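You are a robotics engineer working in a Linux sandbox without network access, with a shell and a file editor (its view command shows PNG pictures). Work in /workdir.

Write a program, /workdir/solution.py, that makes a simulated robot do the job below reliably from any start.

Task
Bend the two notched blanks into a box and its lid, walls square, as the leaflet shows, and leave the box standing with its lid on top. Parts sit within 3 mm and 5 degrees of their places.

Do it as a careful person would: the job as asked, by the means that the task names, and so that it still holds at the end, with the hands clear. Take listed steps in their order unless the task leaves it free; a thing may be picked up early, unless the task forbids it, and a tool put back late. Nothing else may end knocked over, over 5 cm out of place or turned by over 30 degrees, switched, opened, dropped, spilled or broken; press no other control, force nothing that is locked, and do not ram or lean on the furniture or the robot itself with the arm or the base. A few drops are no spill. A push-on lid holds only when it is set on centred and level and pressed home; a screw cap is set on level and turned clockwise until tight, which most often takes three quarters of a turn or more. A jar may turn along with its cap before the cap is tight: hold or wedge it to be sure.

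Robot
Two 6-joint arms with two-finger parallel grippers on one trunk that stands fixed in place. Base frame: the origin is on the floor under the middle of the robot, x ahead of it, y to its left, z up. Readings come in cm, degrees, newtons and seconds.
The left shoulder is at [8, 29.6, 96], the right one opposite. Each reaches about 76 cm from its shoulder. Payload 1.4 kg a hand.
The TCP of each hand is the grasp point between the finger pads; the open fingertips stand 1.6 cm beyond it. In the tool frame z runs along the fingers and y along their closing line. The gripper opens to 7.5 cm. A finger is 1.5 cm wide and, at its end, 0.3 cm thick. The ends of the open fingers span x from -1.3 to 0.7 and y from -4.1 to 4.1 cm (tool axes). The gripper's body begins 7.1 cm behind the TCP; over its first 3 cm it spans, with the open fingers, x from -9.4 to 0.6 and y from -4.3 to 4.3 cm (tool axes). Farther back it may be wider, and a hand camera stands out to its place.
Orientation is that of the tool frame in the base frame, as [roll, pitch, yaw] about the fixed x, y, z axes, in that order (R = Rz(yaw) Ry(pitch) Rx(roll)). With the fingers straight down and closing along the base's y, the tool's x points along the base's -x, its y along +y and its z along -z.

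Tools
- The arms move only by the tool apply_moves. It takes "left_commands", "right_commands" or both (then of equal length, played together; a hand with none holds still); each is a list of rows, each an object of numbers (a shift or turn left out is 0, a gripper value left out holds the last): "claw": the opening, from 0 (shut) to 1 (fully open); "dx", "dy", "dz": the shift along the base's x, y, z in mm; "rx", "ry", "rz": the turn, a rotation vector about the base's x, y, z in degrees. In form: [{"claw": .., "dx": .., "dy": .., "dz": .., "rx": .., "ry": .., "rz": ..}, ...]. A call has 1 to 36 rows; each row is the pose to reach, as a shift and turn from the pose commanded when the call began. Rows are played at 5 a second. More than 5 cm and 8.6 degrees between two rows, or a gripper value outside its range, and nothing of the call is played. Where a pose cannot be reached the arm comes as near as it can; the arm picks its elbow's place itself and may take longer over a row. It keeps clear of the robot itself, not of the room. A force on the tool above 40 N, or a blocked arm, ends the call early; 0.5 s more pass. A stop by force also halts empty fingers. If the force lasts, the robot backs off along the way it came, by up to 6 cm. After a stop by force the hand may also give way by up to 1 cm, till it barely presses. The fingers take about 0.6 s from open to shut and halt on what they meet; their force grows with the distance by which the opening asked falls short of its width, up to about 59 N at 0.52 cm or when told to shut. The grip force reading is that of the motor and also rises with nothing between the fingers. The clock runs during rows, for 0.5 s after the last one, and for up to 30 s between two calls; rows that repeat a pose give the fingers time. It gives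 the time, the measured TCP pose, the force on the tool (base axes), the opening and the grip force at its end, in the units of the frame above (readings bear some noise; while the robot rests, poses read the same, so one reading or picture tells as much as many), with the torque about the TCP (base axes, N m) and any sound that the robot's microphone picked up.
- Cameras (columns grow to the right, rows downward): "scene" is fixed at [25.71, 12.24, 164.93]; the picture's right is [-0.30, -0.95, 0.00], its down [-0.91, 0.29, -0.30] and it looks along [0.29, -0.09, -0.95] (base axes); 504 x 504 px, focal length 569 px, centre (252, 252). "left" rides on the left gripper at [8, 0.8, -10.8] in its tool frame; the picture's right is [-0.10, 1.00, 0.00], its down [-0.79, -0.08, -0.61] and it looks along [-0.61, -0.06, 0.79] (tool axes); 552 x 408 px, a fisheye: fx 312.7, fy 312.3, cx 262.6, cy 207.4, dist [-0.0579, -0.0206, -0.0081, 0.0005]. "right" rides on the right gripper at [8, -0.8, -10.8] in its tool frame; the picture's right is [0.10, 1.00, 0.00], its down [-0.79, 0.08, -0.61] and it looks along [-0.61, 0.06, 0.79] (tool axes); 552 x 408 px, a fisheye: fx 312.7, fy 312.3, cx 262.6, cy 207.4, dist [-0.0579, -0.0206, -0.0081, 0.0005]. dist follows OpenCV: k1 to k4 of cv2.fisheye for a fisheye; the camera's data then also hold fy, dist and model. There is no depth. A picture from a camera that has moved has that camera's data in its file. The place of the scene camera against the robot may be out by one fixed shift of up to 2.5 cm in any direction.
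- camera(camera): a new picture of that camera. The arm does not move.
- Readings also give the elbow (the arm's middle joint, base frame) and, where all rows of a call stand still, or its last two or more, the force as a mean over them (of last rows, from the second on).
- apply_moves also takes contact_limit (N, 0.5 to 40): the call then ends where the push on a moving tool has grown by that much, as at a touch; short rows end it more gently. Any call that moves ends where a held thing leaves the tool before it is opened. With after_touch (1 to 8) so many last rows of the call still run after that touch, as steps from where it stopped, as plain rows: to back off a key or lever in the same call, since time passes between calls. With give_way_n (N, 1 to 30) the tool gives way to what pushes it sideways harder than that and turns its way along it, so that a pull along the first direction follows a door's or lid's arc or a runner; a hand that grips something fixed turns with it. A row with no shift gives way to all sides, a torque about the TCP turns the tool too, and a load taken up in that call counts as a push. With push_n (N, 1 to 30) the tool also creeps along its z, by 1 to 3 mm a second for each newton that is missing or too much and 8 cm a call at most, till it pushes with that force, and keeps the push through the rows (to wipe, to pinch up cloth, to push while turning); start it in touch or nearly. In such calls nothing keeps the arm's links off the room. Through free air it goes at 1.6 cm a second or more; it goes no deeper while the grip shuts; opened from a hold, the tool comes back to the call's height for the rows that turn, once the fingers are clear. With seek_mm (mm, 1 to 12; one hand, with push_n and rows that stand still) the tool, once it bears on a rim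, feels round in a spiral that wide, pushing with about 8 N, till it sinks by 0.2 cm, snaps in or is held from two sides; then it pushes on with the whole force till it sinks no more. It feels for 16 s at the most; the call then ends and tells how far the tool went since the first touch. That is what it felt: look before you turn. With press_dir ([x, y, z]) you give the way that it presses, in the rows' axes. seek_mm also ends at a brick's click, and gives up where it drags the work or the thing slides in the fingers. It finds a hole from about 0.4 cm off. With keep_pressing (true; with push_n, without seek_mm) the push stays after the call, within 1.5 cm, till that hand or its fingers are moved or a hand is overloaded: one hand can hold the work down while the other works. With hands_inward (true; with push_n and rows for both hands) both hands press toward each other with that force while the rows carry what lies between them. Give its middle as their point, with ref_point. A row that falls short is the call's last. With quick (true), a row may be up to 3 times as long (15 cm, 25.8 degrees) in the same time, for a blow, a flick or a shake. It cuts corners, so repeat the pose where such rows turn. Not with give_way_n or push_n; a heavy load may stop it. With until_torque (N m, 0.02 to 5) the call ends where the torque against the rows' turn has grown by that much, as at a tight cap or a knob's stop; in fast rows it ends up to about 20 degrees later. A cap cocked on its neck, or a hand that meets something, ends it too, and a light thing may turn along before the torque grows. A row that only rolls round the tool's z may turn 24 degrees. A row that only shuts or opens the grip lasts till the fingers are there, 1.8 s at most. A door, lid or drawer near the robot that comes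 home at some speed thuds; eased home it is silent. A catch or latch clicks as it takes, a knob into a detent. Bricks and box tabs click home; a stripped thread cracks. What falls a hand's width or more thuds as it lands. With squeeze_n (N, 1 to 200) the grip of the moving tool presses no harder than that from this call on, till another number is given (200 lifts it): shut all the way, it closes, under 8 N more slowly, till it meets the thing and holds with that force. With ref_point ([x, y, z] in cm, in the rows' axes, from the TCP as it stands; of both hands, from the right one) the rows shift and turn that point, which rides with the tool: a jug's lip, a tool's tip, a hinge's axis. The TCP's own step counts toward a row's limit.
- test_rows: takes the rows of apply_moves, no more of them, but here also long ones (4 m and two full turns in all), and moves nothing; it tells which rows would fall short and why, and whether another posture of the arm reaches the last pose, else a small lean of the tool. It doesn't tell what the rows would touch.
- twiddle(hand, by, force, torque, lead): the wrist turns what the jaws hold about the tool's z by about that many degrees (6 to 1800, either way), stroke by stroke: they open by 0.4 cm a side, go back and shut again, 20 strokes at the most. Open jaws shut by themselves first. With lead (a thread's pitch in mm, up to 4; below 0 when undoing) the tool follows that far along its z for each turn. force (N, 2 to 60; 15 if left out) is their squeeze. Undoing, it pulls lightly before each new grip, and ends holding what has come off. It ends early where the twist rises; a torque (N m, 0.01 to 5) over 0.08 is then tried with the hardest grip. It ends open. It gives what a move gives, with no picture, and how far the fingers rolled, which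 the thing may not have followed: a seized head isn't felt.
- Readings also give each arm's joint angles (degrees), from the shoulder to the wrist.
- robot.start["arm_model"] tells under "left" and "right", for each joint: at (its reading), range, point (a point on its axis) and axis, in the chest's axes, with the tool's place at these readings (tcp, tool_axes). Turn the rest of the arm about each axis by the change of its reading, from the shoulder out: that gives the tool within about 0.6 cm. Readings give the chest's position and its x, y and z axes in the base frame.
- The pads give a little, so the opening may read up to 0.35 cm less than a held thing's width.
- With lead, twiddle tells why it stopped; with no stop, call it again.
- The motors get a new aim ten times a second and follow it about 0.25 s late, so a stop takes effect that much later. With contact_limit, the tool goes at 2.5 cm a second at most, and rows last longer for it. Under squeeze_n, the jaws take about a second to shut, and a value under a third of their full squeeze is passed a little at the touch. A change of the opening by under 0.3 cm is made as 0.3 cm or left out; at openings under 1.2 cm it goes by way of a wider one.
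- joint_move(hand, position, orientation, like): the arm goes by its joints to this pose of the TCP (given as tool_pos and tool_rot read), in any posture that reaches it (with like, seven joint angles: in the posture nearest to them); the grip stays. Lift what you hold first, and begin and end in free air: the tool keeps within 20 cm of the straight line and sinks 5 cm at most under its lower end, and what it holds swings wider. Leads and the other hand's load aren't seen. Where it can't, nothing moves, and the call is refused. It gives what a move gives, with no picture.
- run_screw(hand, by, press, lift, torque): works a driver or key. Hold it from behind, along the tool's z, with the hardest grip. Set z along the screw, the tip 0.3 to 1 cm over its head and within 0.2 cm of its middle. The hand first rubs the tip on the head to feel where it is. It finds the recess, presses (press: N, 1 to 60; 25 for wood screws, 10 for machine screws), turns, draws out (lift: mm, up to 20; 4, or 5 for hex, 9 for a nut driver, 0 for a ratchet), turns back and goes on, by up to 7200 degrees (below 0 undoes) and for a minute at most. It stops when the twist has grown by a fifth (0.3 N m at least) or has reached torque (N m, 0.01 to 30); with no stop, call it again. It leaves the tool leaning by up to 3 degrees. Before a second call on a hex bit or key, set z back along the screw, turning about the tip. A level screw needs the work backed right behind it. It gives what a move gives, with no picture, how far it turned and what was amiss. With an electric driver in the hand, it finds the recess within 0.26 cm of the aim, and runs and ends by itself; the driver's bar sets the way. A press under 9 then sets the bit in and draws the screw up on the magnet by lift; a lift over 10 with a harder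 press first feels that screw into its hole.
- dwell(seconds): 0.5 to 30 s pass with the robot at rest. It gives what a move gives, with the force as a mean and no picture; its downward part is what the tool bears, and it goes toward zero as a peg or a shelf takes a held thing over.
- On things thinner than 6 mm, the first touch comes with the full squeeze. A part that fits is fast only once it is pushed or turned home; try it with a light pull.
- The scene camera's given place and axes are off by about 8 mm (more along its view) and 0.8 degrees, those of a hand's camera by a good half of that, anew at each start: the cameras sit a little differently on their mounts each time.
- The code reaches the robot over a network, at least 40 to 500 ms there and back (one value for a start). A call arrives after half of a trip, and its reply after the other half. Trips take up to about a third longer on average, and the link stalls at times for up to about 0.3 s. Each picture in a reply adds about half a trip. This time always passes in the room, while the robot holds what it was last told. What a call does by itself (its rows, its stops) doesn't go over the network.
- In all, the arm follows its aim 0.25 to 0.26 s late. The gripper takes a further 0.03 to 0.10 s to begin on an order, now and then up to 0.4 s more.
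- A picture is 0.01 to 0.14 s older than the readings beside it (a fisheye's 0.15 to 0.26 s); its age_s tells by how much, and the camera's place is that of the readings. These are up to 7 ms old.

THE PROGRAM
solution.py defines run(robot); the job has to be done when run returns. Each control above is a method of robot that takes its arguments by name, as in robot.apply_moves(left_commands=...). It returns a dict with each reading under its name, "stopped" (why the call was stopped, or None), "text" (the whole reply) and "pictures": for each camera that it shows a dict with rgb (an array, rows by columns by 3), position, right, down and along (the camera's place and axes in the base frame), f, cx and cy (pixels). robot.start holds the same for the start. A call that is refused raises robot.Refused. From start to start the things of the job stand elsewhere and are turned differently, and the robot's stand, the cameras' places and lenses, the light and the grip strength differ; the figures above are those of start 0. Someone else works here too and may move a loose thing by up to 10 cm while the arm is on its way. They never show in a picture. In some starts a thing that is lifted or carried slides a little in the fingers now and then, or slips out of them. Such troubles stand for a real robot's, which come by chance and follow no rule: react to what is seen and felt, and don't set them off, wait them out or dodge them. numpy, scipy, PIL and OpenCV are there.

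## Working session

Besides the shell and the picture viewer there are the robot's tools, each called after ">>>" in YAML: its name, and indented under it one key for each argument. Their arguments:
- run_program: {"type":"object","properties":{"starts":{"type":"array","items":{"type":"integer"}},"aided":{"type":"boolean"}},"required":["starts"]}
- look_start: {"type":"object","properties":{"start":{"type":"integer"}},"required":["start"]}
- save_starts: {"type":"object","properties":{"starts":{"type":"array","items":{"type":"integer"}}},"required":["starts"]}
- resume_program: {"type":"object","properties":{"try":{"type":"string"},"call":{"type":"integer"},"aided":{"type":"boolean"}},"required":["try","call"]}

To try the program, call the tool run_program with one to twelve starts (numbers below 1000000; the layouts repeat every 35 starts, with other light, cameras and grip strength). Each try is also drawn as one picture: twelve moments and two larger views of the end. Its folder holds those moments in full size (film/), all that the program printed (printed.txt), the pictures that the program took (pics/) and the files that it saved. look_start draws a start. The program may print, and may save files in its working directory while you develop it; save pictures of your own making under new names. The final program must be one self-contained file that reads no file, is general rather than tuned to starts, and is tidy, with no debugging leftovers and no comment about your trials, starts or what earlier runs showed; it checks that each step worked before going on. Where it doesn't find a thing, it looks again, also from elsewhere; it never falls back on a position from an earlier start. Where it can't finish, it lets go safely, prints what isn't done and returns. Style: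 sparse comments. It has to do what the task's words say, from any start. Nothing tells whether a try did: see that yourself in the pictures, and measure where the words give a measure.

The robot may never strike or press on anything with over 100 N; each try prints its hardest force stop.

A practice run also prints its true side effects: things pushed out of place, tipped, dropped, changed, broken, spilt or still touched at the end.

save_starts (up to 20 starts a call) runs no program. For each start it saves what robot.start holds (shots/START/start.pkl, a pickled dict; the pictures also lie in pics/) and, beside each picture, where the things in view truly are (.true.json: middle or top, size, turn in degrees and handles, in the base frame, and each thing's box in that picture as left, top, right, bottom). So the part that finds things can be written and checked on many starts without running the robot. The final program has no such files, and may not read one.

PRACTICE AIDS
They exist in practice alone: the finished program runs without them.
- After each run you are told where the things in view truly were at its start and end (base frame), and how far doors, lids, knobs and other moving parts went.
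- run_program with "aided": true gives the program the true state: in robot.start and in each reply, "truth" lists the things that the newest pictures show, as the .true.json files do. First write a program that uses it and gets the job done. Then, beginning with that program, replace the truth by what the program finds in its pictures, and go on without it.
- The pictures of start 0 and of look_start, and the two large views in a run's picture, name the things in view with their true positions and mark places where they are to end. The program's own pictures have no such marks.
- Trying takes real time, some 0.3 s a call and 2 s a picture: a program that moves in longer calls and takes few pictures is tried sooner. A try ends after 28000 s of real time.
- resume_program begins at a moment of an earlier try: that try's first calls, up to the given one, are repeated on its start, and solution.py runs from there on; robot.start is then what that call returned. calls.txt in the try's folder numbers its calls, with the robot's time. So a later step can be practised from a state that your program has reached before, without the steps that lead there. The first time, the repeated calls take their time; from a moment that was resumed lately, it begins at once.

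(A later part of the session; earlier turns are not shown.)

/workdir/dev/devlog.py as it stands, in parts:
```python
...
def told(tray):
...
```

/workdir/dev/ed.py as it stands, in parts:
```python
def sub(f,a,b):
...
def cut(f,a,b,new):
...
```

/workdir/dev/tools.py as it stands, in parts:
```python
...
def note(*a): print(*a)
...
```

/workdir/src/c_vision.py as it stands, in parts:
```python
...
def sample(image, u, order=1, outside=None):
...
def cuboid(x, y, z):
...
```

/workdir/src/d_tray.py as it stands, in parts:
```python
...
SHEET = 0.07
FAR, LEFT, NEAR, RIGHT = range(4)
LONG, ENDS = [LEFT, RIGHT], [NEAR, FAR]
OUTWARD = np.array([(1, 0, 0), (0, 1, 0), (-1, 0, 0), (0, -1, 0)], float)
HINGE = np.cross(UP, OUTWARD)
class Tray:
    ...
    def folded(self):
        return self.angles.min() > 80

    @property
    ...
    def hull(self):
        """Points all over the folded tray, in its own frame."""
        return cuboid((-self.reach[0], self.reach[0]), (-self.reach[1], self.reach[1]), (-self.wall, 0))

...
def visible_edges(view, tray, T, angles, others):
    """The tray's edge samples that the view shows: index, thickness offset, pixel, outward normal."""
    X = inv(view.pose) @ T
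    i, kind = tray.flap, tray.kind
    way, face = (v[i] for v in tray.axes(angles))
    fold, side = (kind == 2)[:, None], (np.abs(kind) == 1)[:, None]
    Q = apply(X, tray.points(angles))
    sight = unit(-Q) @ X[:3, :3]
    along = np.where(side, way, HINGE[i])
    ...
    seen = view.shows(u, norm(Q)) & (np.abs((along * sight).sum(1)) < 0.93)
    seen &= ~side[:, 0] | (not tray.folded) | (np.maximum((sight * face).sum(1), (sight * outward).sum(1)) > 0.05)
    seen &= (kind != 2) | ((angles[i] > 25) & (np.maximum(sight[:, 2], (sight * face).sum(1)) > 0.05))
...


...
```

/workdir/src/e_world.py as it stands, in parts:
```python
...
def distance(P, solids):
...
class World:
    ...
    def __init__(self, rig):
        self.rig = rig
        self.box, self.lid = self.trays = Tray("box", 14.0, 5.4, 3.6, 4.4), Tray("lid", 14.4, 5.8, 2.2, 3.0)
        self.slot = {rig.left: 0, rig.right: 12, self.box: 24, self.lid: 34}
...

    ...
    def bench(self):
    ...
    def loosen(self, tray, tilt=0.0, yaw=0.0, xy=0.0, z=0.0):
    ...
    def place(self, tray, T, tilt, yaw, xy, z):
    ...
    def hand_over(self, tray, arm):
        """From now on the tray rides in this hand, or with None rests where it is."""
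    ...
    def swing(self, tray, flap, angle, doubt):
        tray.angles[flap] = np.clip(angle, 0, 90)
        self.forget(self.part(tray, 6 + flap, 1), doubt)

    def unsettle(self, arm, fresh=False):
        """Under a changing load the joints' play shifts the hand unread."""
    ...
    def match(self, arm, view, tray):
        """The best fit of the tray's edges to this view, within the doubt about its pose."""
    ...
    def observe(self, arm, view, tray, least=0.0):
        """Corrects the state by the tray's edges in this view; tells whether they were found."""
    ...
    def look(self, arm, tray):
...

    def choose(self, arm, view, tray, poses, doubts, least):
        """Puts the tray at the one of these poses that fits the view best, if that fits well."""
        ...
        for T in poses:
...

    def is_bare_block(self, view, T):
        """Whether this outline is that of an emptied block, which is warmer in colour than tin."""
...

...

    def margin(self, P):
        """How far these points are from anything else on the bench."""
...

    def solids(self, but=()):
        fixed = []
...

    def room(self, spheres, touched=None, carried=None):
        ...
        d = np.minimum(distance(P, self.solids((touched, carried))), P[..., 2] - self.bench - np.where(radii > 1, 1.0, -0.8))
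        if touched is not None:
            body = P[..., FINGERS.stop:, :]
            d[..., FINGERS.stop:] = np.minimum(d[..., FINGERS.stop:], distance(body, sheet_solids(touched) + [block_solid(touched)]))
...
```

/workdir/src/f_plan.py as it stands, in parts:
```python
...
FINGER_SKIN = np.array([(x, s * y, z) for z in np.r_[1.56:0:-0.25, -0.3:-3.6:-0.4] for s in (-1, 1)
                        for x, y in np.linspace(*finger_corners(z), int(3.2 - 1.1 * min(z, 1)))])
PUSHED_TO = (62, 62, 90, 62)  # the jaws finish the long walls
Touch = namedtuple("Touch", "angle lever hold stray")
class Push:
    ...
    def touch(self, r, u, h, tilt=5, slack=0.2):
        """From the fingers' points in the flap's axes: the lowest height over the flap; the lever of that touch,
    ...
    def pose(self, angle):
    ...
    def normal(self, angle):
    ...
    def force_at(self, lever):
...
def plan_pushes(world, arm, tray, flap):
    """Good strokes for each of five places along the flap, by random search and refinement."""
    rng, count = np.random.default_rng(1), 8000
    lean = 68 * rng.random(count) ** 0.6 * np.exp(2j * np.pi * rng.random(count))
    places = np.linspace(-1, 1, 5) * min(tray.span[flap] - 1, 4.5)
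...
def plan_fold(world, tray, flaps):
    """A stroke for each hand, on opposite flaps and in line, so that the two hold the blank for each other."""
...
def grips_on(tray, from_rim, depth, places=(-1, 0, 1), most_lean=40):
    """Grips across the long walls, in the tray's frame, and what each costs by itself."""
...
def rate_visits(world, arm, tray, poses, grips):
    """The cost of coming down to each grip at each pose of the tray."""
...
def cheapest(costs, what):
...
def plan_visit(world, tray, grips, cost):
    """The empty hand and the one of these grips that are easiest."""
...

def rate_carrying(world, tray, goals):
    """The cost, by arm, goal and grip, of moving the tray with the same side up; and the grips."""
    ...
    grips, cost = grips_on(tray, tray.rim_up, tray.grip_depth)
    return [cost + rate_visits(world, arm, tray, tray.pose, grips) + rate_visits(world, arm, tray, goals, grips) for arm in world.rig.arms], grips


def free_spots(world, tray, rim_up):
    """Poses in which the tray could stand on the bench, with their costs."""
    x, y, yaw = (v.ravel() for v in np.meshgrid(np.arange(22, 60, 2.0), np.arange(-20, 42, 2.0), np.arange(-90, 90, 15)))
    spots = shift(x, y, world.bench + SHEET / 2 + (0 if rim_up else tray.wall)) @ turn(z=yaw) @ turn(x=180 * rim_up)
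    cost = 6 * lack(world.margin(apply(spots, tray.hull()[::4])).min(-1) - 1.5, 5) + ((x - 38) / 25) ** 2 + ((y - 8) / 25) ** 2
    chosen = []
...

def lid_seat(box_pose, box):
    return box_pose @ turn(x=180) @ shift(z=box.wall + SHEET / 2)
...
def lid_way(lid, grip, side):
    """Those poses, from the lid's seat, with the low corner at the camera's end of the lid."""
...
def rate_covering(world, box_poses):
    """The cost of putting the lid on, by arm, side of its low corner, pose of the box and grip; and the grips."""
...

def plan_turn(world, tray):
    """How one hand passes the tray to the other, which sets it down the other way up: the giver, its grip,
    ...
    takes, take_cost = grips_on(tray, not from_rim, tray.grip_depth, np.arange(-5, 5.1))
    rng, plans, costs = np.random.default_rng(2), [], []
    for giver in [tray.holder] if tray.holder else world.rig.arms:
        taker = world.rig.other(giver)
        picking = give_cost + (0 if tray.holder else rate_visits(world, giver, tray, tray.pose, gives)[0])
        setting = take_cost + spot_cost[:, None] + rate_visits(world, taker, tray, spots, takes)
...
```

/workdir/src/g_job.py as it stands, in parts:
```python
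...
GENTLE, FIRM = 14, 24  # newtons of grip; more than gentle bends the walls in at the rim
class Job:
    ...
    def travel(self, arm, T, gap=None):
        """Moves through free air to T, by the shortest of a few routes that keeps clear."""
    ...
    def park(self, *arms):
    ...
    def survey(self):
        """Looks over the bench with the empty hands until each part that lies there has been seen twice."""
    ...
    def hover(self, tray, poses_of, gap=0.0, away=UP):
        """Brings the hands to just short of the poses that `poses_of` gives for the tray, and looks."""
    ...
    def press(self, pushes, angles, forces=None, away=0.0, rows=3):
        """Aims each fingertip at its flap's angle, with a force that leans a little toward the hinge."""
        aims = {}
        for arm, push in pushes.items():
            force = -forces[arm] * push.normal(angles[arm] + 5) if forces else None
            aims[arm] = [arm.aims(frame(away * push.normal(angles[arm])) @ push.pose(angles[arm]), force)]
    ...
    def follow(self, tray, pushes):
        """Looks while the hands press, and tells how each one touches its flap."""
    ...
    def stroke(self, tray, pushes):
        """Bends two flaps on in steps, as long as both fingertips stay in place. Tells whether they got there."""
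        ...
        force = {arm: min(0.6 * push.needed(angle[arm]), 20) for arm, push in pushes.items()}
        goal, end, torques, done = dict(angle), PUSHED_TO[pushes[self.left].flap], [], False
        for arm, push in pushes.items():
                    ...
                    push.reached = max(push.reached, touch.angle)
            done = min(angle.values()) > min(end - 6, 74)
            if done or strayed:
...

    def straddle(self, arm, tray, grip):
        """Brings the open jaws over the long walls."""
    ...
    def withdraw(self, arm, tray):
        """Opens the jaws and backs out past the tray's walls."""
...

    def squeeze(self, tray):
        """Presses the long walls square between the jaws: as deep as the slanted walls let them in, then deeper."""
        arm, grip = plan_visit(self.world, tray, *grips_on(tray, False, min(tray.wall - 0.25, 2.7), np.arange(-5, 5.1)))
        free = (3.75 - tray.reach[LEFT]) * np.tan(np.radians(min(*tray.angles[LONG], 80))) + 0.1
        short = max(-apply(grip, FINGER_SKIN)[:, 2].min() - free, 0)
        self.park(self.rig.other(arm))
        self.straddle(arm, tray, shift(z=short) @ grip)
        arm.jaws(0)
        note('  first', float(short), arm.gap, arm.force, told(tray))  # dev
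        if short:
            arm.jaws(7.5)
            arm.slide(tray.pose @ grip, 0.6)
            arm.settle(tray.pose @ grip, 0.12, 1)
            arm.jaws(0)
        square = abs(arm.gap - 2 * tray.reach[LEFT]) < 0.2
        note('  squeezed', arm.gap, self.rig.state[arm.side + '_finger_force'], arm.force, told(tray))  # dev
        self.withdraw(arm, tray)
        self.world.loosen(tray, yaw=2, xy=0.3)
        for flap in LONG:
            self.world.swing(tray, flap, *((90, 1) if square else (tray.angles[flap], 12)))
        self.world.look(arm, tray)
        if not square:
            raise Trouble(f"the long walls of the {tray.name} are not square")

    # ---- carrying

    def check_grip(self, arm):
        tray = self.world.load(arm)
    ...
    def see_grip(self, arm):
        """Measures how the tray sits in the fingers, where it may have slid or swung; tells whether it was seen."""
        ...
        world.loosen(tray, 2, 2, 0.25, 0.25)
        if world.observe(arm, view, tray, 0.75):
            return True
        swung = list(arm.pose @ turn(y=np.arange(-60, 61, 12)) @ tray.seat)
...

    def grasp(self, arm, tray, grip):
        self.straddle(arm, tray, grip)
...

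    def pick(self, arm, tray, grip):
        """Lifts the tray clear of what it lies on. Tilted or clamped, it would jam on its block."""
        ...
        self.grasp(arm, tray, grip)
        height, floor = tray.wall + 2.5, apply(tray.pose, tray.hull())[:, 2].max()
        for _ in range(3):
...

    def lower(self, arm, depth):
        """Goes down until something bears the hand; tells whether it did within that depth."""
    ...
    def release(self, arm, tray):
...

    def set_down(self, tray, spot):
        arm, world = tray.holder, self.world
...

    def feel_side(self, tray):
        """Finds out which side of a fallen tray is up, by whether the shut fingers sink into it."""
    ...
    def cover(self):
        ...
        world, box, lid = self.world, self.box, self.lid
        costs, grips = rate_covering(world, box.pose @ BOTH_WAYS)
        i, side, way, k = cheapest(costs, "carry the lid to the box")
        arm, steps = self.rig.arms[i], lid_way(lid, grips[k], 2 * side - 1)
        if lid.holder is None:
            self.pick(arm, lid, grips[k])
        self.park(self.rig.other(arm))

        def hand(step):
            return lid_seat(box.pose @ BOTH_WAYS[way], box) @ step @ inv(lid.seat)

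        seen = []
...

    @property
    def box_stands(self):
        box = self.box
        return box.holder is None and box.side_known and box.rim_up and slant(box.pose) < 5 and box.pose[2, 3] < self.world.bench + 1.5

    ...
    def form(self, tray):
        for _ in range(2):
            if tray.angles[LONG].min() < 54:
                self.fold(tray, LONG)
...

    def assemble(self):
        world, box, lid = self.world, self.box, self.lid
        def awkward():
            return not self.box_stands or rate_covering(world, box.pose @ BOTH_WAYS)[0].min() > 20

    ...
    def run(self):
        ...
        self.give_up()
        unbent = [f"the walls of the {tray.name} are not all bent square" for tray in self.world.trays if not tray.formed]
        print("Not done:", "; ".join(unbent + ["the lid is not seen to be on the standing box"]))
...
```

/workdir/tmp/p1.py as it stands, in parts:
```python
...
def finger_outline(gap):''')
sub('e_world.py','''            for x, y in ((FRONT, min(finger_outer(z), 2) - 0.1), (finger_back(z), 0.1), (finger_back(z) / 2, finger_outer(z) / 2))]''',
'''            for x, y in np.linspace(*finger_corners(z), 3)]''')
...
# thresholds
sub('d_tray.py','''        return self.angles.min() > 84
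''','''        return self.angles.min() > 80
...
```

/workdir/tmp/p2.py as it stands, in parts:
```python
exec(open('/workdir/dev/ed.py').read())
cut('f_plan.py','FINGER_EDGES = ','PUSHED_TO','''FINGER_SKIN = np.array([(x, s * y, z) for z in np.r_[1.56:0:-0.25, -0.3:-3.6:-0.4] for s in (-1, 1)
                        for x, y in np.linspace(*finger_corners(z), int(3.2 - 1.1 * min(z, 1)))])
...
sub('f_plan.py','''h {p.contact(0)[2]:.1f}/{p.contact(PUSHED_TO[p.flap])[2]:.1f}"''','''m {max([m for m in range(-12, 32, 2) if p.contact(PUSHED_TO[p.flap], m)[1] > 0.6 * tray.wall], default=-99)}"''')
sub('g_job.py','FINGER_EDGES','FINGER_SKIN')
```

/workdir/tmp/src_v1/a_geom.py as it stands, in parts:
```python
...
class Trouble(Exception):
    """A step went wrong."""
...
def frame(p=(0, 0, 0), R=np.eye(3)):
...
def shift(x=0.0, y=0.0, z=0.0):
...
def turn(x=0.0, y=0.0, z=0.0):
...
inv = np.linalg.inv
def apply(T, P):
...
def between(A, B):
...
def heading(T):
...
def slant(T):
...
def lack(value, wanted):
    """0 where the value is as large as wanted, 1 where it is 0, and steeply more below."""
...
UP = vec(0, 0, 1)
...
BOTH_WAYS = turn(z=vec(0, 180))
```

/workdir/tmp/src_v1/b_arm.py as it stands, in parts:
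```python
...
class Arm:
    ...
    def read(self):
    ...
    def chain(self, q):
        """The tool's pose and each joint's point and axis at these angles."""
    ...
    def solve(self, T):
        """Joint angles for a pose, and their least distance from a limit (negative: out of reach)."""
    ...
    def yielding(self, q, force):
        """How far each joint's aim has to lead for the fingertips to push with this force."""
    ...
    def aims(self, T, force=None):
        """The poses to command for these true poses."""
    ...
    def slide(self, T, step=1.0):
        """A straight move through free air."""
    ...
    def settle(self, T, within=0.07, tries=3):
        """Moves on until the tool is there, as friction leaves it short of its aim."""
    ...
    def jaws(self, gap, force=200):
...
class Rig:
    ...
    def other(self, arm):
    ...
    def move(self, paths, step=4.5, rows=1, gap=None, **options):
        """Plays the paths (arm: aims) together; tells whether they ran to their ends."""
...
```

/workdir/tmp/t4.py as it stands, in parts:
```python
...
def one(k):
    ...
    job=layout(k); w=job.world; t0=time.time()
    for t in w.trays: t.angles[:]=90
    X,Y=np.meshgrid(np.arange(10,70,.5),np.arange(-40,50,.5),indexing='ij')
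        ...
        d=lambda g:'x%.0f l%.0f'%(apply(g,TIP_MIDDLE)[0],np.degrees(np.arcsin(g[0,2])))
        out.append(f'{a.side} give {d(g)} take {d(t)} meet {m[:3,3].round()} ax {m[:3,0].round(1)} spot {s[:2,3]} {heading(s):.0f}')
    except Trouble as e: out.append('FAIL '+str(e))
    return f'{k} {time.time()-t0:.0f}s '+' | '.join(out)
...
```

```bash
cd /workdir; cat > tmp/p3.py <<'E'
exec(open('/workdir/dev/ed.py').read())
cut('f_plan.py','PUSHED_TO = ','Touch =','''PUSHED_TO = (60, 62, 90, 62)  # the jaws finish the long walls, and a block's face the far one, which is hard to get behind
''')
# tray
cut('d_tray.py','''        return self.angles.min() > 80
''','''    @property
    def rim_up''','''        return self.angles[1:].min() > 80 and self.angles[FAR] > 45

    @property
    def flare(self):
        """How far the rim of the far wall stands out."""
        return self.wall * max(np.cos(np.radians(self.angles[FAR])), 0)

''')
sub('d_tray.py','cuboid((-self.reach[0], self.reach[0]), (-self.reach[1]','cuboid((-self.reach[0], self.reach[0] + self.flare), (-self.reach[1]')
sub('d_tray.py','''    seen &= ~side[:, 0] | (not tray.folded) | (np''','''    seen &= ~side[:, 0] | (not tray.folded) | (angles[i] < 80) | (np''')
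# stroke
cut('g_job.py','        goal, end, torques, done','        for arm, push in pushes.items():\n            start','''        goal, torques, done = dict(angle), [], False
''')
cut('g_job.py','            done = min(angle.values()) > min(end - 6, 74)','    def straddle','''            behind = [angle[arm] for arm, push in pushes.items() if angle[arm] < min(PUSHED_TO[push.flap] - 5, 74)]
            done = not behind
            if done or strayed:
                break
            goal = {arm: max(min(min(behind) + 14, PUSHED_TO[push.flap] + 2), angle[arm]) for arm, push in pushes.items()}
        for arm, push in pushes.items():
            if done and push.flap == NEAR:
                self.press(pushes, {**goal, arm: 90}, force, rows=4)
                self.press_home(arm, push, touches[arm].lever)
                angle = {each: touch.angle for each, touch in self.follow(tray, pushes).items()}
                done = angle[arm] > 85
        self.press(pushes, angle, rows=5)
        self.press(pushes, angle, away=0.7)
        self.rig.move({arm: [shift(z=0.8 * tray.wall) @ arm.aim] for arm in pushes})
        for arm, push in pushes.items():
            self.world.swing(tray, push.flap, *((91, 2.5) if done and push.flap == NEAR else (angle[arm], 7)))
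            self.world.unsettle(arm, fresh=True)
        self.world.loosen(tray, yaw=2, xy=0.4)
        return done

    def press_home(self, arm, push, lever):
        """Presses a wall against the block, with more than the force that bends it."""
        for _ in range(6):
            short = min(1.2 * push.force_at(lever) + 3, 21) - arm.force @ push.normal(90)
            note('    home', float(short), told(push.tray))  # dev
            extra = arm.yielding(arm.joints, -min(short + 1, 3) * push.normal(93))
            if short < 0.5 or not self.rig.move({arm: [arm.chain(arm.solve(arm.aim)[0] + extra)[0]]}, rows=2):
                break

    def fold(self, tray, flaps):
        for strokes in range(6):
            if strokes % 3 == 0:
                pushes = plan_fold(self.world, tray, flaps)
                self.park(*pushes)
            self.hover(tray, lambda: {arm: push.pose(tray.angles[push.flap]) for arm, push in pushes.items()})
            done = self.stroke(tray, pushes)
            note('  bent', done, told(tray), tray.angles.round(), tray.torque[:2].round(2) * 100)  # dev
            if done:
                return
        raise Trouble(f"the walls of the {tray.name} did not bend")

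''')
sub('f_plan.py','''    rng, count = np.random.default_rng(1), 8000
''','''    rng, count = world.rng, 8000
''')
sub('f_plan.py','''    rng, plans, costs = np.random.default_rng(2), [], []''','''    rng, plans, costs = world.rng, [], []''')
sub('e_world.py','''        self.rig = rig
''','''        self.rig, self.rng = rig, np.random.default_rng(1)
''')
sub('e_world.py','np.clip(angle, 0, 90)','np.clip(angle, 0, 92)')
# squeeze
cut('g_job.py','    def squeeze(self, tray):','    # ---- carrying','''    def squeeze(self, tray):
        """Presses the long walls square between the jaws. Both fingers have to meet their walls at once,
        and bear down on them while they slant, or the blank rolls off its block."""
        world, slants = self.world, np.radians(np.clip(tray.angles[LONG], 45, 90))
        depths = np.arange(0.5, min(tray.wall, 3), 0.05)
        out = np.minimum(depths[:, None] / np.tan(slants), tray.wall * np.cos(slants))
        k = np.flatnonzero(out.sum(1) < 7.4 - 2 * tray.reach[LEFT])[-1]
        arm, grip = plan_visit(world, tray, *grips_on(tray, False, depths[-1] - 0.3, np.arange(-5, 5.1), 24))
        grip = shift(0, (out[k, 0] - out[k, 1]) / 2, -apply(grip, FINGER_SKIN)[:, 2].min() - depths[k] + 0.2) @ grip
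        lead = shift(y=0.25 * np.sign(out[k, 0] - out[k, 1]) * (tray.angles[LONG].max() > 84), z=-min(1.3, depths[-1] - depths[k] + 0.4))
        self.park(self.rig.other(arm))
        self.straddle(arm, tray, grip)
        self.rig.move({arm: [tray.pose @ lead @ inv(tray.pose) @ arm.aim]}, rows=3)
        note('  bear', float(depths[k]), out[k], arm.force, told(tray))  # dev
        arm.jaws(0)
        square = abs(arm.gap - 2 * tray.reach[LEFT]) < 0.16
        note('  squeezed', round(100 * arm.gap), self.rig.state[arm.side + '_finger_force'], arm.force, told(tray))  # dev
        self.withdraw(arm, tray)
        world.loosen(tray, yaw=2, xy=0.3)
        for flap in LONG:
            world.swing(tray, flap, *((90, 2) if square else (tray.angles[flap] + 10, 15)))
        world.look(arm, tray)
        if not square:
            self.survey()
        return square

''')
# see_grip, pick
cut('g_job.py','        if world.observe(arm, view, tray, 0.75):\n            return True','    def grasp','''        fit = world.match(arm, view, tray)[0]
        swung = list(arm.pose @ turn(y=np.arange(-60, 61, 12)) @ tray.seat) * (fit.share < 0.75)
        return world.choose(arm, view, tray, swung, (5, 5, 0.8, 0.8), 0.7, 1.3 * fit.merit + 5) or world.observe(arm, view, tray)

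''')
cut('e_world.py','    def choose(self','    def is_bare_block','''    def choose(self, arm, view, tray, poses, doubts, least, merit=0.0):
        """Puts the tray at the one of these poses that fits the view best, if that fits well."""
        before, merits = (tray.seat, self.spread.copy()), []
        for T in poses:
            self.place(tray, T, *doubts)
            fit = self.match(arm, view, tray)[0]
            merits.append(fit.merit * (fit.share >= least))
        if max(merits, default=0) > max(merit, 0):
            self.place(tray, poses[np.argmax(merits)], *doubts)
            if self.observe(arm, view, tray, least):
                return True
        tray.seat, self.spread = before
        return False

''')
cut('g_job.py','        height, floor = tray.wall + 2.5','    def lower(','''        top, away = apply(tray.pose, tray.hull())[:, 2].max(), -0.5 * tray.flare / tray.wall * tray.pose[:3, 0]
        step = (tray.wall + 2.5) * (UP + away)
        for _ in range(4):
            arm.slide(frame(step) @ arm.pose, 0.4)
            self.check_grip(arm)
            self.see_grip(arm)
            clear = apply(tray.pose, tray.hull())[:, 2].min() - top
            note('  picked', float(clear), arm.force, told(tray))  # dev
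            if clear > 0.8:
                return arm.jaws(0, GENTLE if tray.rim_up else FIRM)
            step = UP * (2 - clear) - np.sign(tray.pose[2, 0]) * tray.pose[:3, 0] * (1, 1, 0)  # toward the end that has hooked
        self.lower(arm, 8)
        self.release(arm, tray)
        raise Trouble(f"the {tray.name} does not come free")

''')
cut('g_job.py','    def set_down(self','    def feel_side','''    def land(self, tray, spot):
        arm = tray.holder
        self.park(self.rig.other(arm))
        self.travel(arm, shift(z=2.5) @ spot @ inv(tray.seat))
        self.see_grip(arm)
        arm.slide(shift(z=1) @ spot @ inv(tray.seat))
        arm.settle(shift(z=1) @ spot @ inv(tray.seat), 0.15)
        self.check_grip(arm)
        if not self.lower(arm, 3.5):
            raise Trouble(f"nothing bears the {tray.name}")
        note('  landed', arm.force, between(spot, tray.pose), told(tray))  # dev

    def set_down(self, tray, spot):
        arm, world = tray.holder, self.world
        self.land(tray, spot)
        world.hand_over(tray, None)
        world.place(tray, frame([*tray.pose[:2, 3], spot[2, 3]], spot[:3, :3]), 0.3, 3, 0.6, 0.4)
        self.withdraw(arm, tray)
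        if not world.look(arm, tray):
            raise Trouble(f"the {tray.name} is not where it was set down")
        note('  set down', tray.pose[:3, 3], heading(tray.pose), told(tray))  # dev

    def square_end(self, tray):
        """Stands the held tray on the bench and pushes its far wall flat against an upright face of a block."""
        if tray.angles[FAR] > 86:
            return
        arm, goal = tray.holder, plan_squaring(self.world, tray)
        way, needed = goal[:3, 0], min(150 * tray.torque[FAR] / tray.wall + 9, 26)
        self.land(tray, frame(-way * (tray.flare + 1)) @ goal)
        start = arm.pose
        hand, force = frame(way * (way @ between(tray.pose, goal)[3:])) @ start, 0
        for _ in range(9):
            self.rig.move({arm: [arm.aims(hand, force * way - 7 * UP)]}, rows=4)
            self.check_grip(arm)
            felt = -arm.force @ way
            note('  square', float(force), float(needed), arm.force, between(hand, arm.pose), told(tray))  # dev
            if felt > needed:
                break
            force += min(needed + 1.5 - felt, 6)
        short = way @ between(arm.pose, hand)[3:]
        self.rig.move({arm: [arm.aims(hand, -3 * UP), arm.aims(start), arm.aims(shift(z=2.5) @ start)]}, rows=3)
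        if felt < needed or short > 0.4 + 0.25 * tray.flare:
            self.world.swing(tray, FAR, min(tray.angles[FAR] + 10, 80), 12)
            raise Trouble(f"the far wall of the {tray.name} is not square")
        self.world.swing(tray, FAR, 90, 1.5)
        self.check_grip(arm)
        self.see_grip(arm)
        note('  squared', float(short), told(tray))  # dev

    def move_aside(self, tray):
        """Stands the tray on a free part of the bench, the same side up."""
        if tray.holder is None:
            self.pick(tray, *plan_carrying(self.world, tray)[:2])
        self.square_end(tray)
        self.set_down(tray, plan_carrying(self.world, tray)[2])

    def turn_over(self, tray):
        """One hand passes the tray to the other, which sets it down the other way up."""
        if tray.holder is None:
            self.pick(tray, *plan_turn(self.world, tray)[:2])
        self.square_end(tray)
        giver, give, meet, take, spot = plan_turn(self.world, tray)
        taker = self.rig.other(giver)
        note('turn', giver.side, meet[:3, 3], spot[:3, 3], heading(spot))  # dev
        self.park(taker)
        self.travel(giver, meet @ give)
        self.see_grip(giver)
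        self.grasp(taker, tray, take)
        self.withdraw(giver, tray)
        self.park(giver)
        self.check_grip(taker)
        self.see_grip(taker)
        self.set_down(tray, spot)

''')
sub('g_job.py','def pick(self, arm, tray, grip):','def pick(self, tray, arm, grip):')
cut('g_job.py','''        costs, grips = rate_covering(world, box.pose @ BOTH_WAYS)
        i, side''','        def hand(step)','''        if lid.holder is None:
            self.pick(lid, *plan_covering(world)[:2])
        self.square_end(lid)
        arm, _, way, steps = plan_covering(world)
        self.park(self.rig.other(arm))

''')
sub('g_job.py','box.pose @ BOTH_WAYS[way], box)','box.pose @ way, box)')
sub('f_plan.py','def lid_seat(','''def plan_carrying(world, tray):
    """The hand, its grip, and a spot to stand the tray on, the same side up."""
    spots, cost = free_spots(world, tray, tray.rim_up)
    costs, grips = rate_carrying(world, tray, spots)
    i, j, k = cheapest(np.array(costs) + cost[:, None], f"set the {tray.name} down")
    return world.rig.arms[i], grips[k], spots[j]


def plan_squaring(world, tray):
    """A pose of the held tray on the bench, with its far end at an upright face of a bare block."""
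    goals, costs = [], []
    for block in [each for each in world.trays if each.vacated is not None]:
        for flap, u in [(NEAR, 0)] + [(flap, u) for flap in LONG for u in (-4, -2, 0, 2, 4)]:
            foot = apply(block.vacated, (block.reach[flap] - 0.1) * OUTWARD[flap] + u * HINGE[flap]) * (1, 1, 0)
            goal = frame(foot) @ turn(z=heading(block.vacated) + 90 * flap + 180) @ shift(-tray.reach[FAR]) @ standing(world, tray, tray.rim_up)
            body = apply(goal, cuboid((-tray.reach[FAR] - 3, tray.reach[FAR] - 3), (-tray.reach[LEFT], tray.reach[LEFT]), (0, -tray.wall)))
            middle = apply(goal, cuboid((-5, 2), (-2, 2), (0, 0))[::4])
            goals.append(goal)
            costs.append(6 * lack(distance(body, world.solids([tray])).min() - 0.5, 2) + 3 * lack(world.bareness(middle), 2).mean()
                         + (block is not tray) + 0.5 * (flap != NEAR) + 0.02 * u * u)
    goals = np.array(goals)
    costs += np.max([rate_visits(world, tray.holder, tray, goals @ shift(-x), inv(tray.seat)[None])[:, 0] for x in (0, 3)], 0)
    return goals[cheapest(costs, f"square the far wall of the {tray.name}")]


def lid_seat(''')
sub('f_plan.py','def free_spots(','''def standing(world, tray, rim_up):
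    return shift(z=world.bench + SHEET / 2 + (0 if rim_up else tray.wall)) @ turn(x=180 * rim_up)


def free_spots(''')
sub('f_plan.py','''    spots = shift(x, y, world.bench + SHEET / 2 + (0 if rim_up else tray.wall)) @ turn(z=yaw) @ turn(x=180 * rim_up)
''','''    spots = shift(x, y) @ turn(z=yaw) @ standing(world, tray, rim_up)
''')
sub('f_plan.py','def plan_turn(','''def plan_covering(world):
    """The hand, its grip on the lid, the way round that the lid goes on, and its poses on the way."""
    costs, grips = rate_covering(world, world.box.pose @ BOTH_WAYS)
    i, side, way, k = cheapest(costs, "carry the lid to the box")
    return world.rig.arms[i], grips[k], BOTH_WAYS[way], lid_way(world.lid, grips[k], 2 * side - 1)


def plan_turn(''')
cut('e_world.py','    def margin(self, P):','    def solids','''    def bareness(self, P):
        return sample(self.bare, (P[..., 1::-1] - (-40, 10)) * 2, 1, 0)

    def margin(self, P):
        """How far these points are from anything else on the bench."""
        return np.minimum(self.bareness(P), distance(P, self.solids([tray for tray in self.known if tray.holder])))

''')
cut('g_job.py','        for _ in range(2):\n            if tray.angles[LONG].min() < 54','    def assemble','''        """Does all the bending that is done on the block."""
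        for _ in range(3):
            if tray.angles[LONG].min() < 52:
                self.fold(tray, LONG)
            if tray.angles[LONG].min() < 86 and not any(self.squeeze(tray) for _ in range(3)):
                break
            if tray.angles[NEAR] < 87 or tray.angles[FAR] < 50:
                self.fold(tray, ENDS)
                self.park(*self.rig.arms)
            self.survey()
            note('formed', tray.name, tray.angles.round(1), told(tray))  # dev
            tray.formed = tray.angles[LONG].min() > 86 and tray.angles[NEAR] > 87 and tray.angles[FAR] > 50
            if tray.formed:
                return
        raise Trouble(f"the walls of the {tray.name} are not square")

''')
sub('g_job.py','''        return box.holder is None and box.side_known and box.rim_up and slant(box.pose) < 5 and box.pose[2, 3] < self.world.bench + 1.5''',
'''        upright = box.holder is None and box.side_known and box.rim_up and slant(box.pose) < 5
        return upright and box.pose[2, 3] < self.world.bench + 1.5 and box.angles[FAR] > 86''')
sub('g_job.py','for tray in self.world.trays if not tray.formed]','for tray in self.world.trays if tray.angles.min() < 85]')
E
python3 tmp/p3.py; python3 - <<'E'
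s=open('/workdir/tmp/t4.py').read()
s=s.replace("for t in w.trays: t.angles[:]=90","for t in w.trays: t.angles[:]=(58,90,90,90)")
s=s.replace("    except Trouble","""        def grab(t,a,g):
            t.vacated=t.pose; t.holder=a; t.seat=inv(g); G=plan_squaring(w,t); t.angles[0]=90; out.append(f'SQ {G[:2,3].round()} {heading(G):.0f}')
        grab(w.box,a,g); a,g,m,t,s=plan_turn(w,w.box); w.box.holder=None; w.box.pose=s
        a,g,_,_=plan_covering(w); grab(w.lid,a,g); plan_covering(w)
    except Trouble""").replace("f'{a.side} give {d(g)} take {d(t)} meet {m[:3,3].round()} ax {m[:3,0].round(1)} spot {s[:2,3]} {heading(s):.0f}'","f'{a.side[0]} {d(g)}'")
open('/workdir/tmp/t4.py','w').write(s)
E
python3 tmp/t4.py | cut -c1-150
```

```text
0 4s 1.4 | 7.1 | r x-1 l40 | 1.3 | SQ [34.  9.] 18 | 1.3 | 5.9 | 2.2 | 3.3 | SQ [33. -5.] 2 | 1.6
1 5s 1.6 | 6.7 | r x-1 l40 | 2.1 | SQ [31. 11.] 1 | 1.2 | 5.2 | 1.9 | 3.3 | SQ [ 39. -17.] 30 | 1.6
2 5s 0.8 | 6.7 | l x1 l0 | 0.8 | SQ [23.  4.] 14 | 2.7 | 7.7 | 1.7 | 1.7 | SQ [ 23. -10.] -11 | 1.6
3 4s 1.4 | 7.9 | l x1 l16 | 2.9 | SQ [32. 25.] -18 | 1.4 | 10.3 | 5.5 | 4.8 | SQ [31. 25.] -18 | 1.6
4 3s 1.0 | 12.0 | l x-1 l8 | 0.6 | SQ [49. 25.] -83 | 1.0 | 20.5 | 5.8 | 3.0 | SQ [49. 25.] -83 | FAIL no clear way to carry the lid to the box
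5 4s 2.2 | 7.8 | r x-1 l40 | 3.5 | SQ [34. 12.] -5 | 2.2 | 6.4 | 3.1 | 3.9 | SQ [38. -8.] 10 | 2.1
6 5s 1.0 | 5.6 | r x-1 l16 | 1.4 | SQ [28. 12.] -15 | 1.0 | 4.5 | 2.2 | 1.8 | SQ [34. -2.] -12 | FAIL no clear way to carry the lid to the box
7 4s 3.0 | 7.7 | l x-1 l32 | 2.1 | SQ [51. 16.] -107 | 2.2 | 7.2 | 1.7 | 4.0 | SQ [ 48. -24.] 92 | 1.6
8 4s 1.7 | 8.0 | r x-1 l32 | 3.4 | SQ [34. 15.] -14 | 1.7 | 4.2 | 2.6 | 3.7 | SQ [34. -4.] -14 | 1.6
9 5s 0.9 | 6.7 | l x1 l8 | 0.6 | SQ [44. 31.] -64 | 0.8 | 6.3 | 2.2 | 1.8 | SQ [38. -4.] 12 | 1.6
10 4s 2.1 | 8.0 | r x0 l40 | 1.4 | SQ [41. -4.] 23 | 2.6 | 7.6 | 3.7 | 4.0 | SQ [41. -4.] 23 | 7.5
11 4s 1.1 | 6.7 | r x1 l8 | 1.7 | SQ [28.  3.] -16 | 1.2 | 6.5 | 2.6 | 4.8 | SQ [28.  3.] -16 | 1.6
12 5s 0.7 | 6.9 | r x1 l32 | 0.6 | SQ [30.  8.] 11 | 0.6 | 5.1 | 1.9 | 1.5 | SQ [31. -1.] -10 | FAIL no clear way to carry the lid to the box
13 4s 0.9 | 10.0 | r x-1 l40 | 2.9 | SQ [30. 16.] 3 | 0.9 | 6.1 | 1.7 | 2.9 | SQ [35. -2.] 53 | 1.6
14 4s 2.2 | 8.2 | l x1 l40 | 1.3 | SQ [36. 22.] -32 | 1.3 | 6.2 | 1.7 | 2.7 | SQ [ 34. -17.] 33 | 1.6
15 4s 1.4 | 11.4 | l x0 l0 | 5.7 | SQ [30. 26.] -36 | 1.3 | 15.8 | 1.6 | 2.7 | SQ [27.  3.] -3 | FAIL no clear way to carry the lid to the box
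16 4s 1.9 | 6.8 | r x1 l32 | 2.2 | SQ [31. -4.] 18 | 1.5 | 6.2 | 2.2 | 3.8 | SQ [ 31. -22.] 24 | 1.6
17 6s 0.8 | 5.0 | r x-1 l32 | 3.5 | SQ [23. 14.] -21 | 0.8 | 3.5 | 1.8 | 1.9 | SQ [21. -3.] -38 | FAIL no clear way to carry the lid to the box
18 4s 0.9 | 7.2 | l x1 l24 | 2.7 | SQ [47. 23.] -111 | 1.2 | 7.8 | 1.9 | 4.2 | SQ [47. 23.] -111 | 1.6
19 5s 1.2 | 7.1 | l x1 l40 | 19.7 | SQ [30. 22.] -20 | 0.8 | 5.3 | 1.7 | 1.6 | SQ [ 30. -11.] 26 | 1.6
20 4s 1.7 | 7.2 | l x-1 l8 | 0.1 | SQ [40. 32.] -35 | 1.4 | 7.5 | 2.2 | 2.5 | SQ [41. -7.] 30 | 1.6
21 5s 0.2 | 4.0 | l x1 l24 | 0.8 | SQ [46. 31.] -55 | 0.1 | 3.6 | 1.7 | 2.6 | SQ [ 40. -25.] 35 | 1.6
```

```bash
cd /workdir; cat > tmp/p4.py <<'E'
exec(open('/workdir/dev/ed.py').read())
sub('e_world.py','        if touched is not None:\n','        if touched is not None and touched.holder is None:\n')
cut('f_plan.py','def plan_squaring(','def lid_seat(','''def plan_squaring(world, tray):
    costs, goals = rate_squaring(world, tray.holder, tray, inv(tray.seat)[None])
    return goals[cheapest(costs, f"square the far wall of the {tray.name}")[0]]


''')
sub('f_plan.py','def rate_carrying(','''def standing(world, tray, rim_up):
    return shift(z=world.bench + SHEET / 2 + (0 if rim_up else tray.wall)) @ turn(x=180 * rim_up)


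def rate_squaring(world, arm, tray, grips):
    """The cost, by goal and grip, of standing the tray on the bench with its far end at a bare block; and the goals."""
    goals, costs, (x, y) = [], [], tray.reach[:2]
    for owner in [each for each in world.trays if each is tray or each.vacated is not None]:
        for flap, u in [(NEAR, 0)] + [(flap, u) for flap in LONG for u in (-4, -2, 0, 2, 4)]:
            foot = apply(owner.block, (owner.reach[flap] - 0.1) * OUTWARD[flap] + u * HINGE[flap]) * (1, 1, 0)
            goal = frame(foot) @ turn(z=heading(owner.block) + 90 * flap + 180) @ shift(-x) @ standing(world, tray, tray.rim_up)
            free = distance(apply(goal, cuboid((-x - 3, x - 3), (-y, y), (0, -tray.wall))), world.solids([tray])).min()
            borne = world.bareness(apply(goal, cuboid((-5, 2), (-2, 2), (0, 0))))
            goals.append(goal)
            costs.append([6 * lack(free - 0.5, 2) + 3 * lack(borne, 2).mean() + (owner is not tray) + 0.5 * (flap != NEAR) + 0.02 * u * u])
    return costs + np.maximum(*[rate_visits(world, arm, tray, goals @ shift(back), grips) for back in (0, -3)]), np.array(goals)


def rate_picking(world, arm, tray, grips):
    cost = rate_visits(world, arm, tray, tray.pose, grips)[0]
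    return cost + (0 if tray.squared else rate_squaring(world, arm, tray, grips)[0].min(0))


def rate_carrying(''')
sub('f_plan.py','''def standing(world, tray, rim_up):
    return shift(z=world.bench + SHEET / 2 + (0 if rim_up else tray.wall)) @ turn(x=180 * rim_up)


def free_spots(''','def free_spots(')
sub('f_plan.py','[cost + rate_visits(world, arm, tray, tray.pose, grips) + rate_visits','[cost + rate_picking(world, arm, tray, grips) + rate_visits')
sub('f_plan.py','rate_visits(world, giver, tray, tray.pose, gives)[0])','rate_picking(world, giver, tray, gives))')
sub('d_tray.py','''    @property
    def flare(self):''','''    @property
    def squared(self):
        return self.angles[FAR] > 86

    @property
    def flare(self):''')
sub('g_job.py','if tray.angles[FAR] > 86:','if tray.squared:')
sub('g_job.py','box.angles[FAR] > 86','box.squared')
sub('g_job.py','''rate_covering(world, box.pose @ BOTH_WAYS)[0].min() > 20''','''rate_covering(world, box.pose @ BOTH_WAYS)[0].min() > 24''')
E
python3 tmp/p4.py; python3 tmp/t4.py | cut -c1-150; dev/build.sh
```

```text
0 5s 4.7 | 11.7 | r x-1 l40 | 1.3 | SQ [34.  9.] 18 | 4.6 | 9.1 | 5.4 | 3.3 | SQ [33. -5.] 2 | 1.6
1 5s 3.6 | 9.9 | l x1 l8 | 0.6 | SQ [45. 21.] -89 | 3.2 | 8.3 | 3.8 | 2.0 | SQ [ 39. -17.] 30 | 1.6
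2 5s 3.3 | 10.3 | l x1 l32 | 0.9 | SQ [34. 16.] -76 | 4.4 | 8.3 | 3.4 | 1.7 | SQ [ 23. -10.] -11 | 1.6
3 5s 3.0 | 10.2 | l x1 l0 | 1.2 | SQ [50. 29.] -108 | 5.3 | 12.3 | 5.3 | 3.6 | SQ [51.  8.] -128 | FAIL no clear way to carry the lid to the box
4 4s 4.4 | 15.5 | l x1 l8 | 0.6 | SQ [49. 25.] -83 | 4.4 | 18.2 | 5.2 | 3.3 | SQ [34.  2.] 2 | 1.6
5 4s 6.1 | 15.2 | r x-1 l40 | 3.5 | SQ [34. 12.] -5 | 6.1 | 10.3 | 7.0 | 3.9 | SQ [38. -8.] 10 | 1.6
6 5s 2.8 | 10.0 | r x-1 l24 | 1.8 | SQ [28. 12.] -15 | 2.8 | 5.7 | 3.9 | 1.8 | SQ [34. -2.] -12 | 1.6
7 4s 6.9 | 13.9 | l x1 l24 | 1.1 | SQ [51. 16.] -107 | 5.0 | 9.9 | 5.5 | 3.6 | SQ [38. 10.] -17 | 1.6
8 4s 5.2 | 12.4 | l x0 l24 | 1.1 | SQ [49. 21.] -104 | 5.9 | 12.3 | 5.7 | 3.5 | SQ [34. -4.] -14 | 1.6
9 5s 2.7 | 8.5 | l x1 l8 | 0.2 | SQ [36. 16.] 26 | 2.6 | 7.0 | 3.9 | 1.8 | SQ [38. -4.] 12 | 1.6
10 4s 6.9 | 14.2 | r x0 l40 | 1.4 | SQ [41. -4.] 23 | 6.4 | 11.4 | 7.7 | 4.0 | SQ [41. -4.] 23 | 1.6
11 5s 5.4 | 12.6 | r x1 l16 | 1.8 | SQ [28.  3.] -16 | 4.7 | 9.9 | 6.1 | 4.8 | SQ [28.  3.] -16 | 1.6
12 5s 2.3 | 8.8 | r x1 l32 | 0.6 | SQ [30.  8.] 11 | 2.1 | 6.6 | 3.4 | 1.5 | SQ [31. -1.] -10 | 1.6
13 4s 3.7 | 15.7 | r x-1 l40 | 2.9 | SQ [30. 16.] 3 | 3.6 | 8.8 | 4.5 | 2.8 | SQ [35. -2.] 53 | 1.6
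14 4s 4.1 | 10.6 | l x0 l24 | 0.7 | SQ [36. 22.] -32 | 3.2 | 9.6 | 4.9 | 3.0 | SQ [ 34. -17.] 33 | 1.6
15 4s 4.0 | 14.8 | l x0 l0 | 0.3 | SQ [30. 26.] -36 | 3.9 | 19.4 | 4.1 | 2.6 | SQ [27.  3.] -3 | 1.6
16 4s 5.7 | 12.8 | r x1 l32 | 2.2 | SQ [31. -4.] 18 | 4.8 | 9.1 | 5.5 | 3.8 | SQ [ 31. -22.] 24 | 1.6
17 5s 2.7 | 7.4 | l x0 l8 | 0.2 | SQ [23. 14.] -21 | 3.1 | 6.8 | 3.3 | 1.7 | SQ [21. -3.] -38 | 1.6
18 5s 2.4 | 8.9 | l x0 l16 | 1.4 | SQ [28. 20.] -21 | 3.5 | 9.4 | 5.7 | 3.8 | SQ [28. 20.] -21 | 1.6
19 4s 3.1 | 8.1 | l x0 l8 | 0.1 | SQ [30. 22.] -20 | 2.3 | 6.7 | 3.3 | 1.6 | SQ [ 30. -11.] 26 | 1.6
20 4s 4.2 | 10.4 | l x0 l8 | 0.1 | SQ [40. 32.] -35 | 3.9 | 9.5 | 4.7 | 2.5 | SQ [41. -7.] 30 | 1.6
21 4s 1.9 | 6.5 | l x1 l8 | 0.1 | SQ [41. 15.] 35 | 1.9 | 5.5 | 4.3 | 2.6 | SQ [ 40. -25.] 35 | 1.6
```

```bash
cd /workdir && ls && wc -l src/*.py && cat dev/build.sh && cat dev/show.sh
```

```text
__pycache__
bare.png
dev
pics
runs
shots
solution.py
src
start0
tmp
   92 src/a_geom.py
  186 src/b_arm.py
  140 src/c_vision.py
  248 src/d_tray.py
  287 src/e_world.py
  285 src/f_plan.py
  575 src/g_job.py
 1813 total
#!/bin/bash
# usage: build.sh [experiment.py]
cd /workdir
if [ -n "$1" ]; then cat src/[a-y]*.py dev/devlog.py $1 > solution.py; else cat src/*.py dev/devlog.py > solution.py; fi
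cat >> solution.py <<'F'
_run = run
def run(robot): devrun(robot, _run)
F
python3 -m py_compile solution.py
#!/bin/bash
# usage: show.sh [run] [grep -v pattern]
cd /workdir; r=${1:-$(ls runs | tail -1)}; [ "$r" = "-" ] && r=$(ls runs | tail -1)
grep -Ev "${2:-xxxx}" runs/$r/notes.txt | sed -E 's/\[90, 90, 90, 90\] \[0.1, 0.1, 0.1, 0.1\]//; s/ +/ /g; s/, /,/g; s/\.0\b//g; s/([0-9]\.[0-9])[0-9]\b/\1/g' | cut -c1-${3:-190}
```

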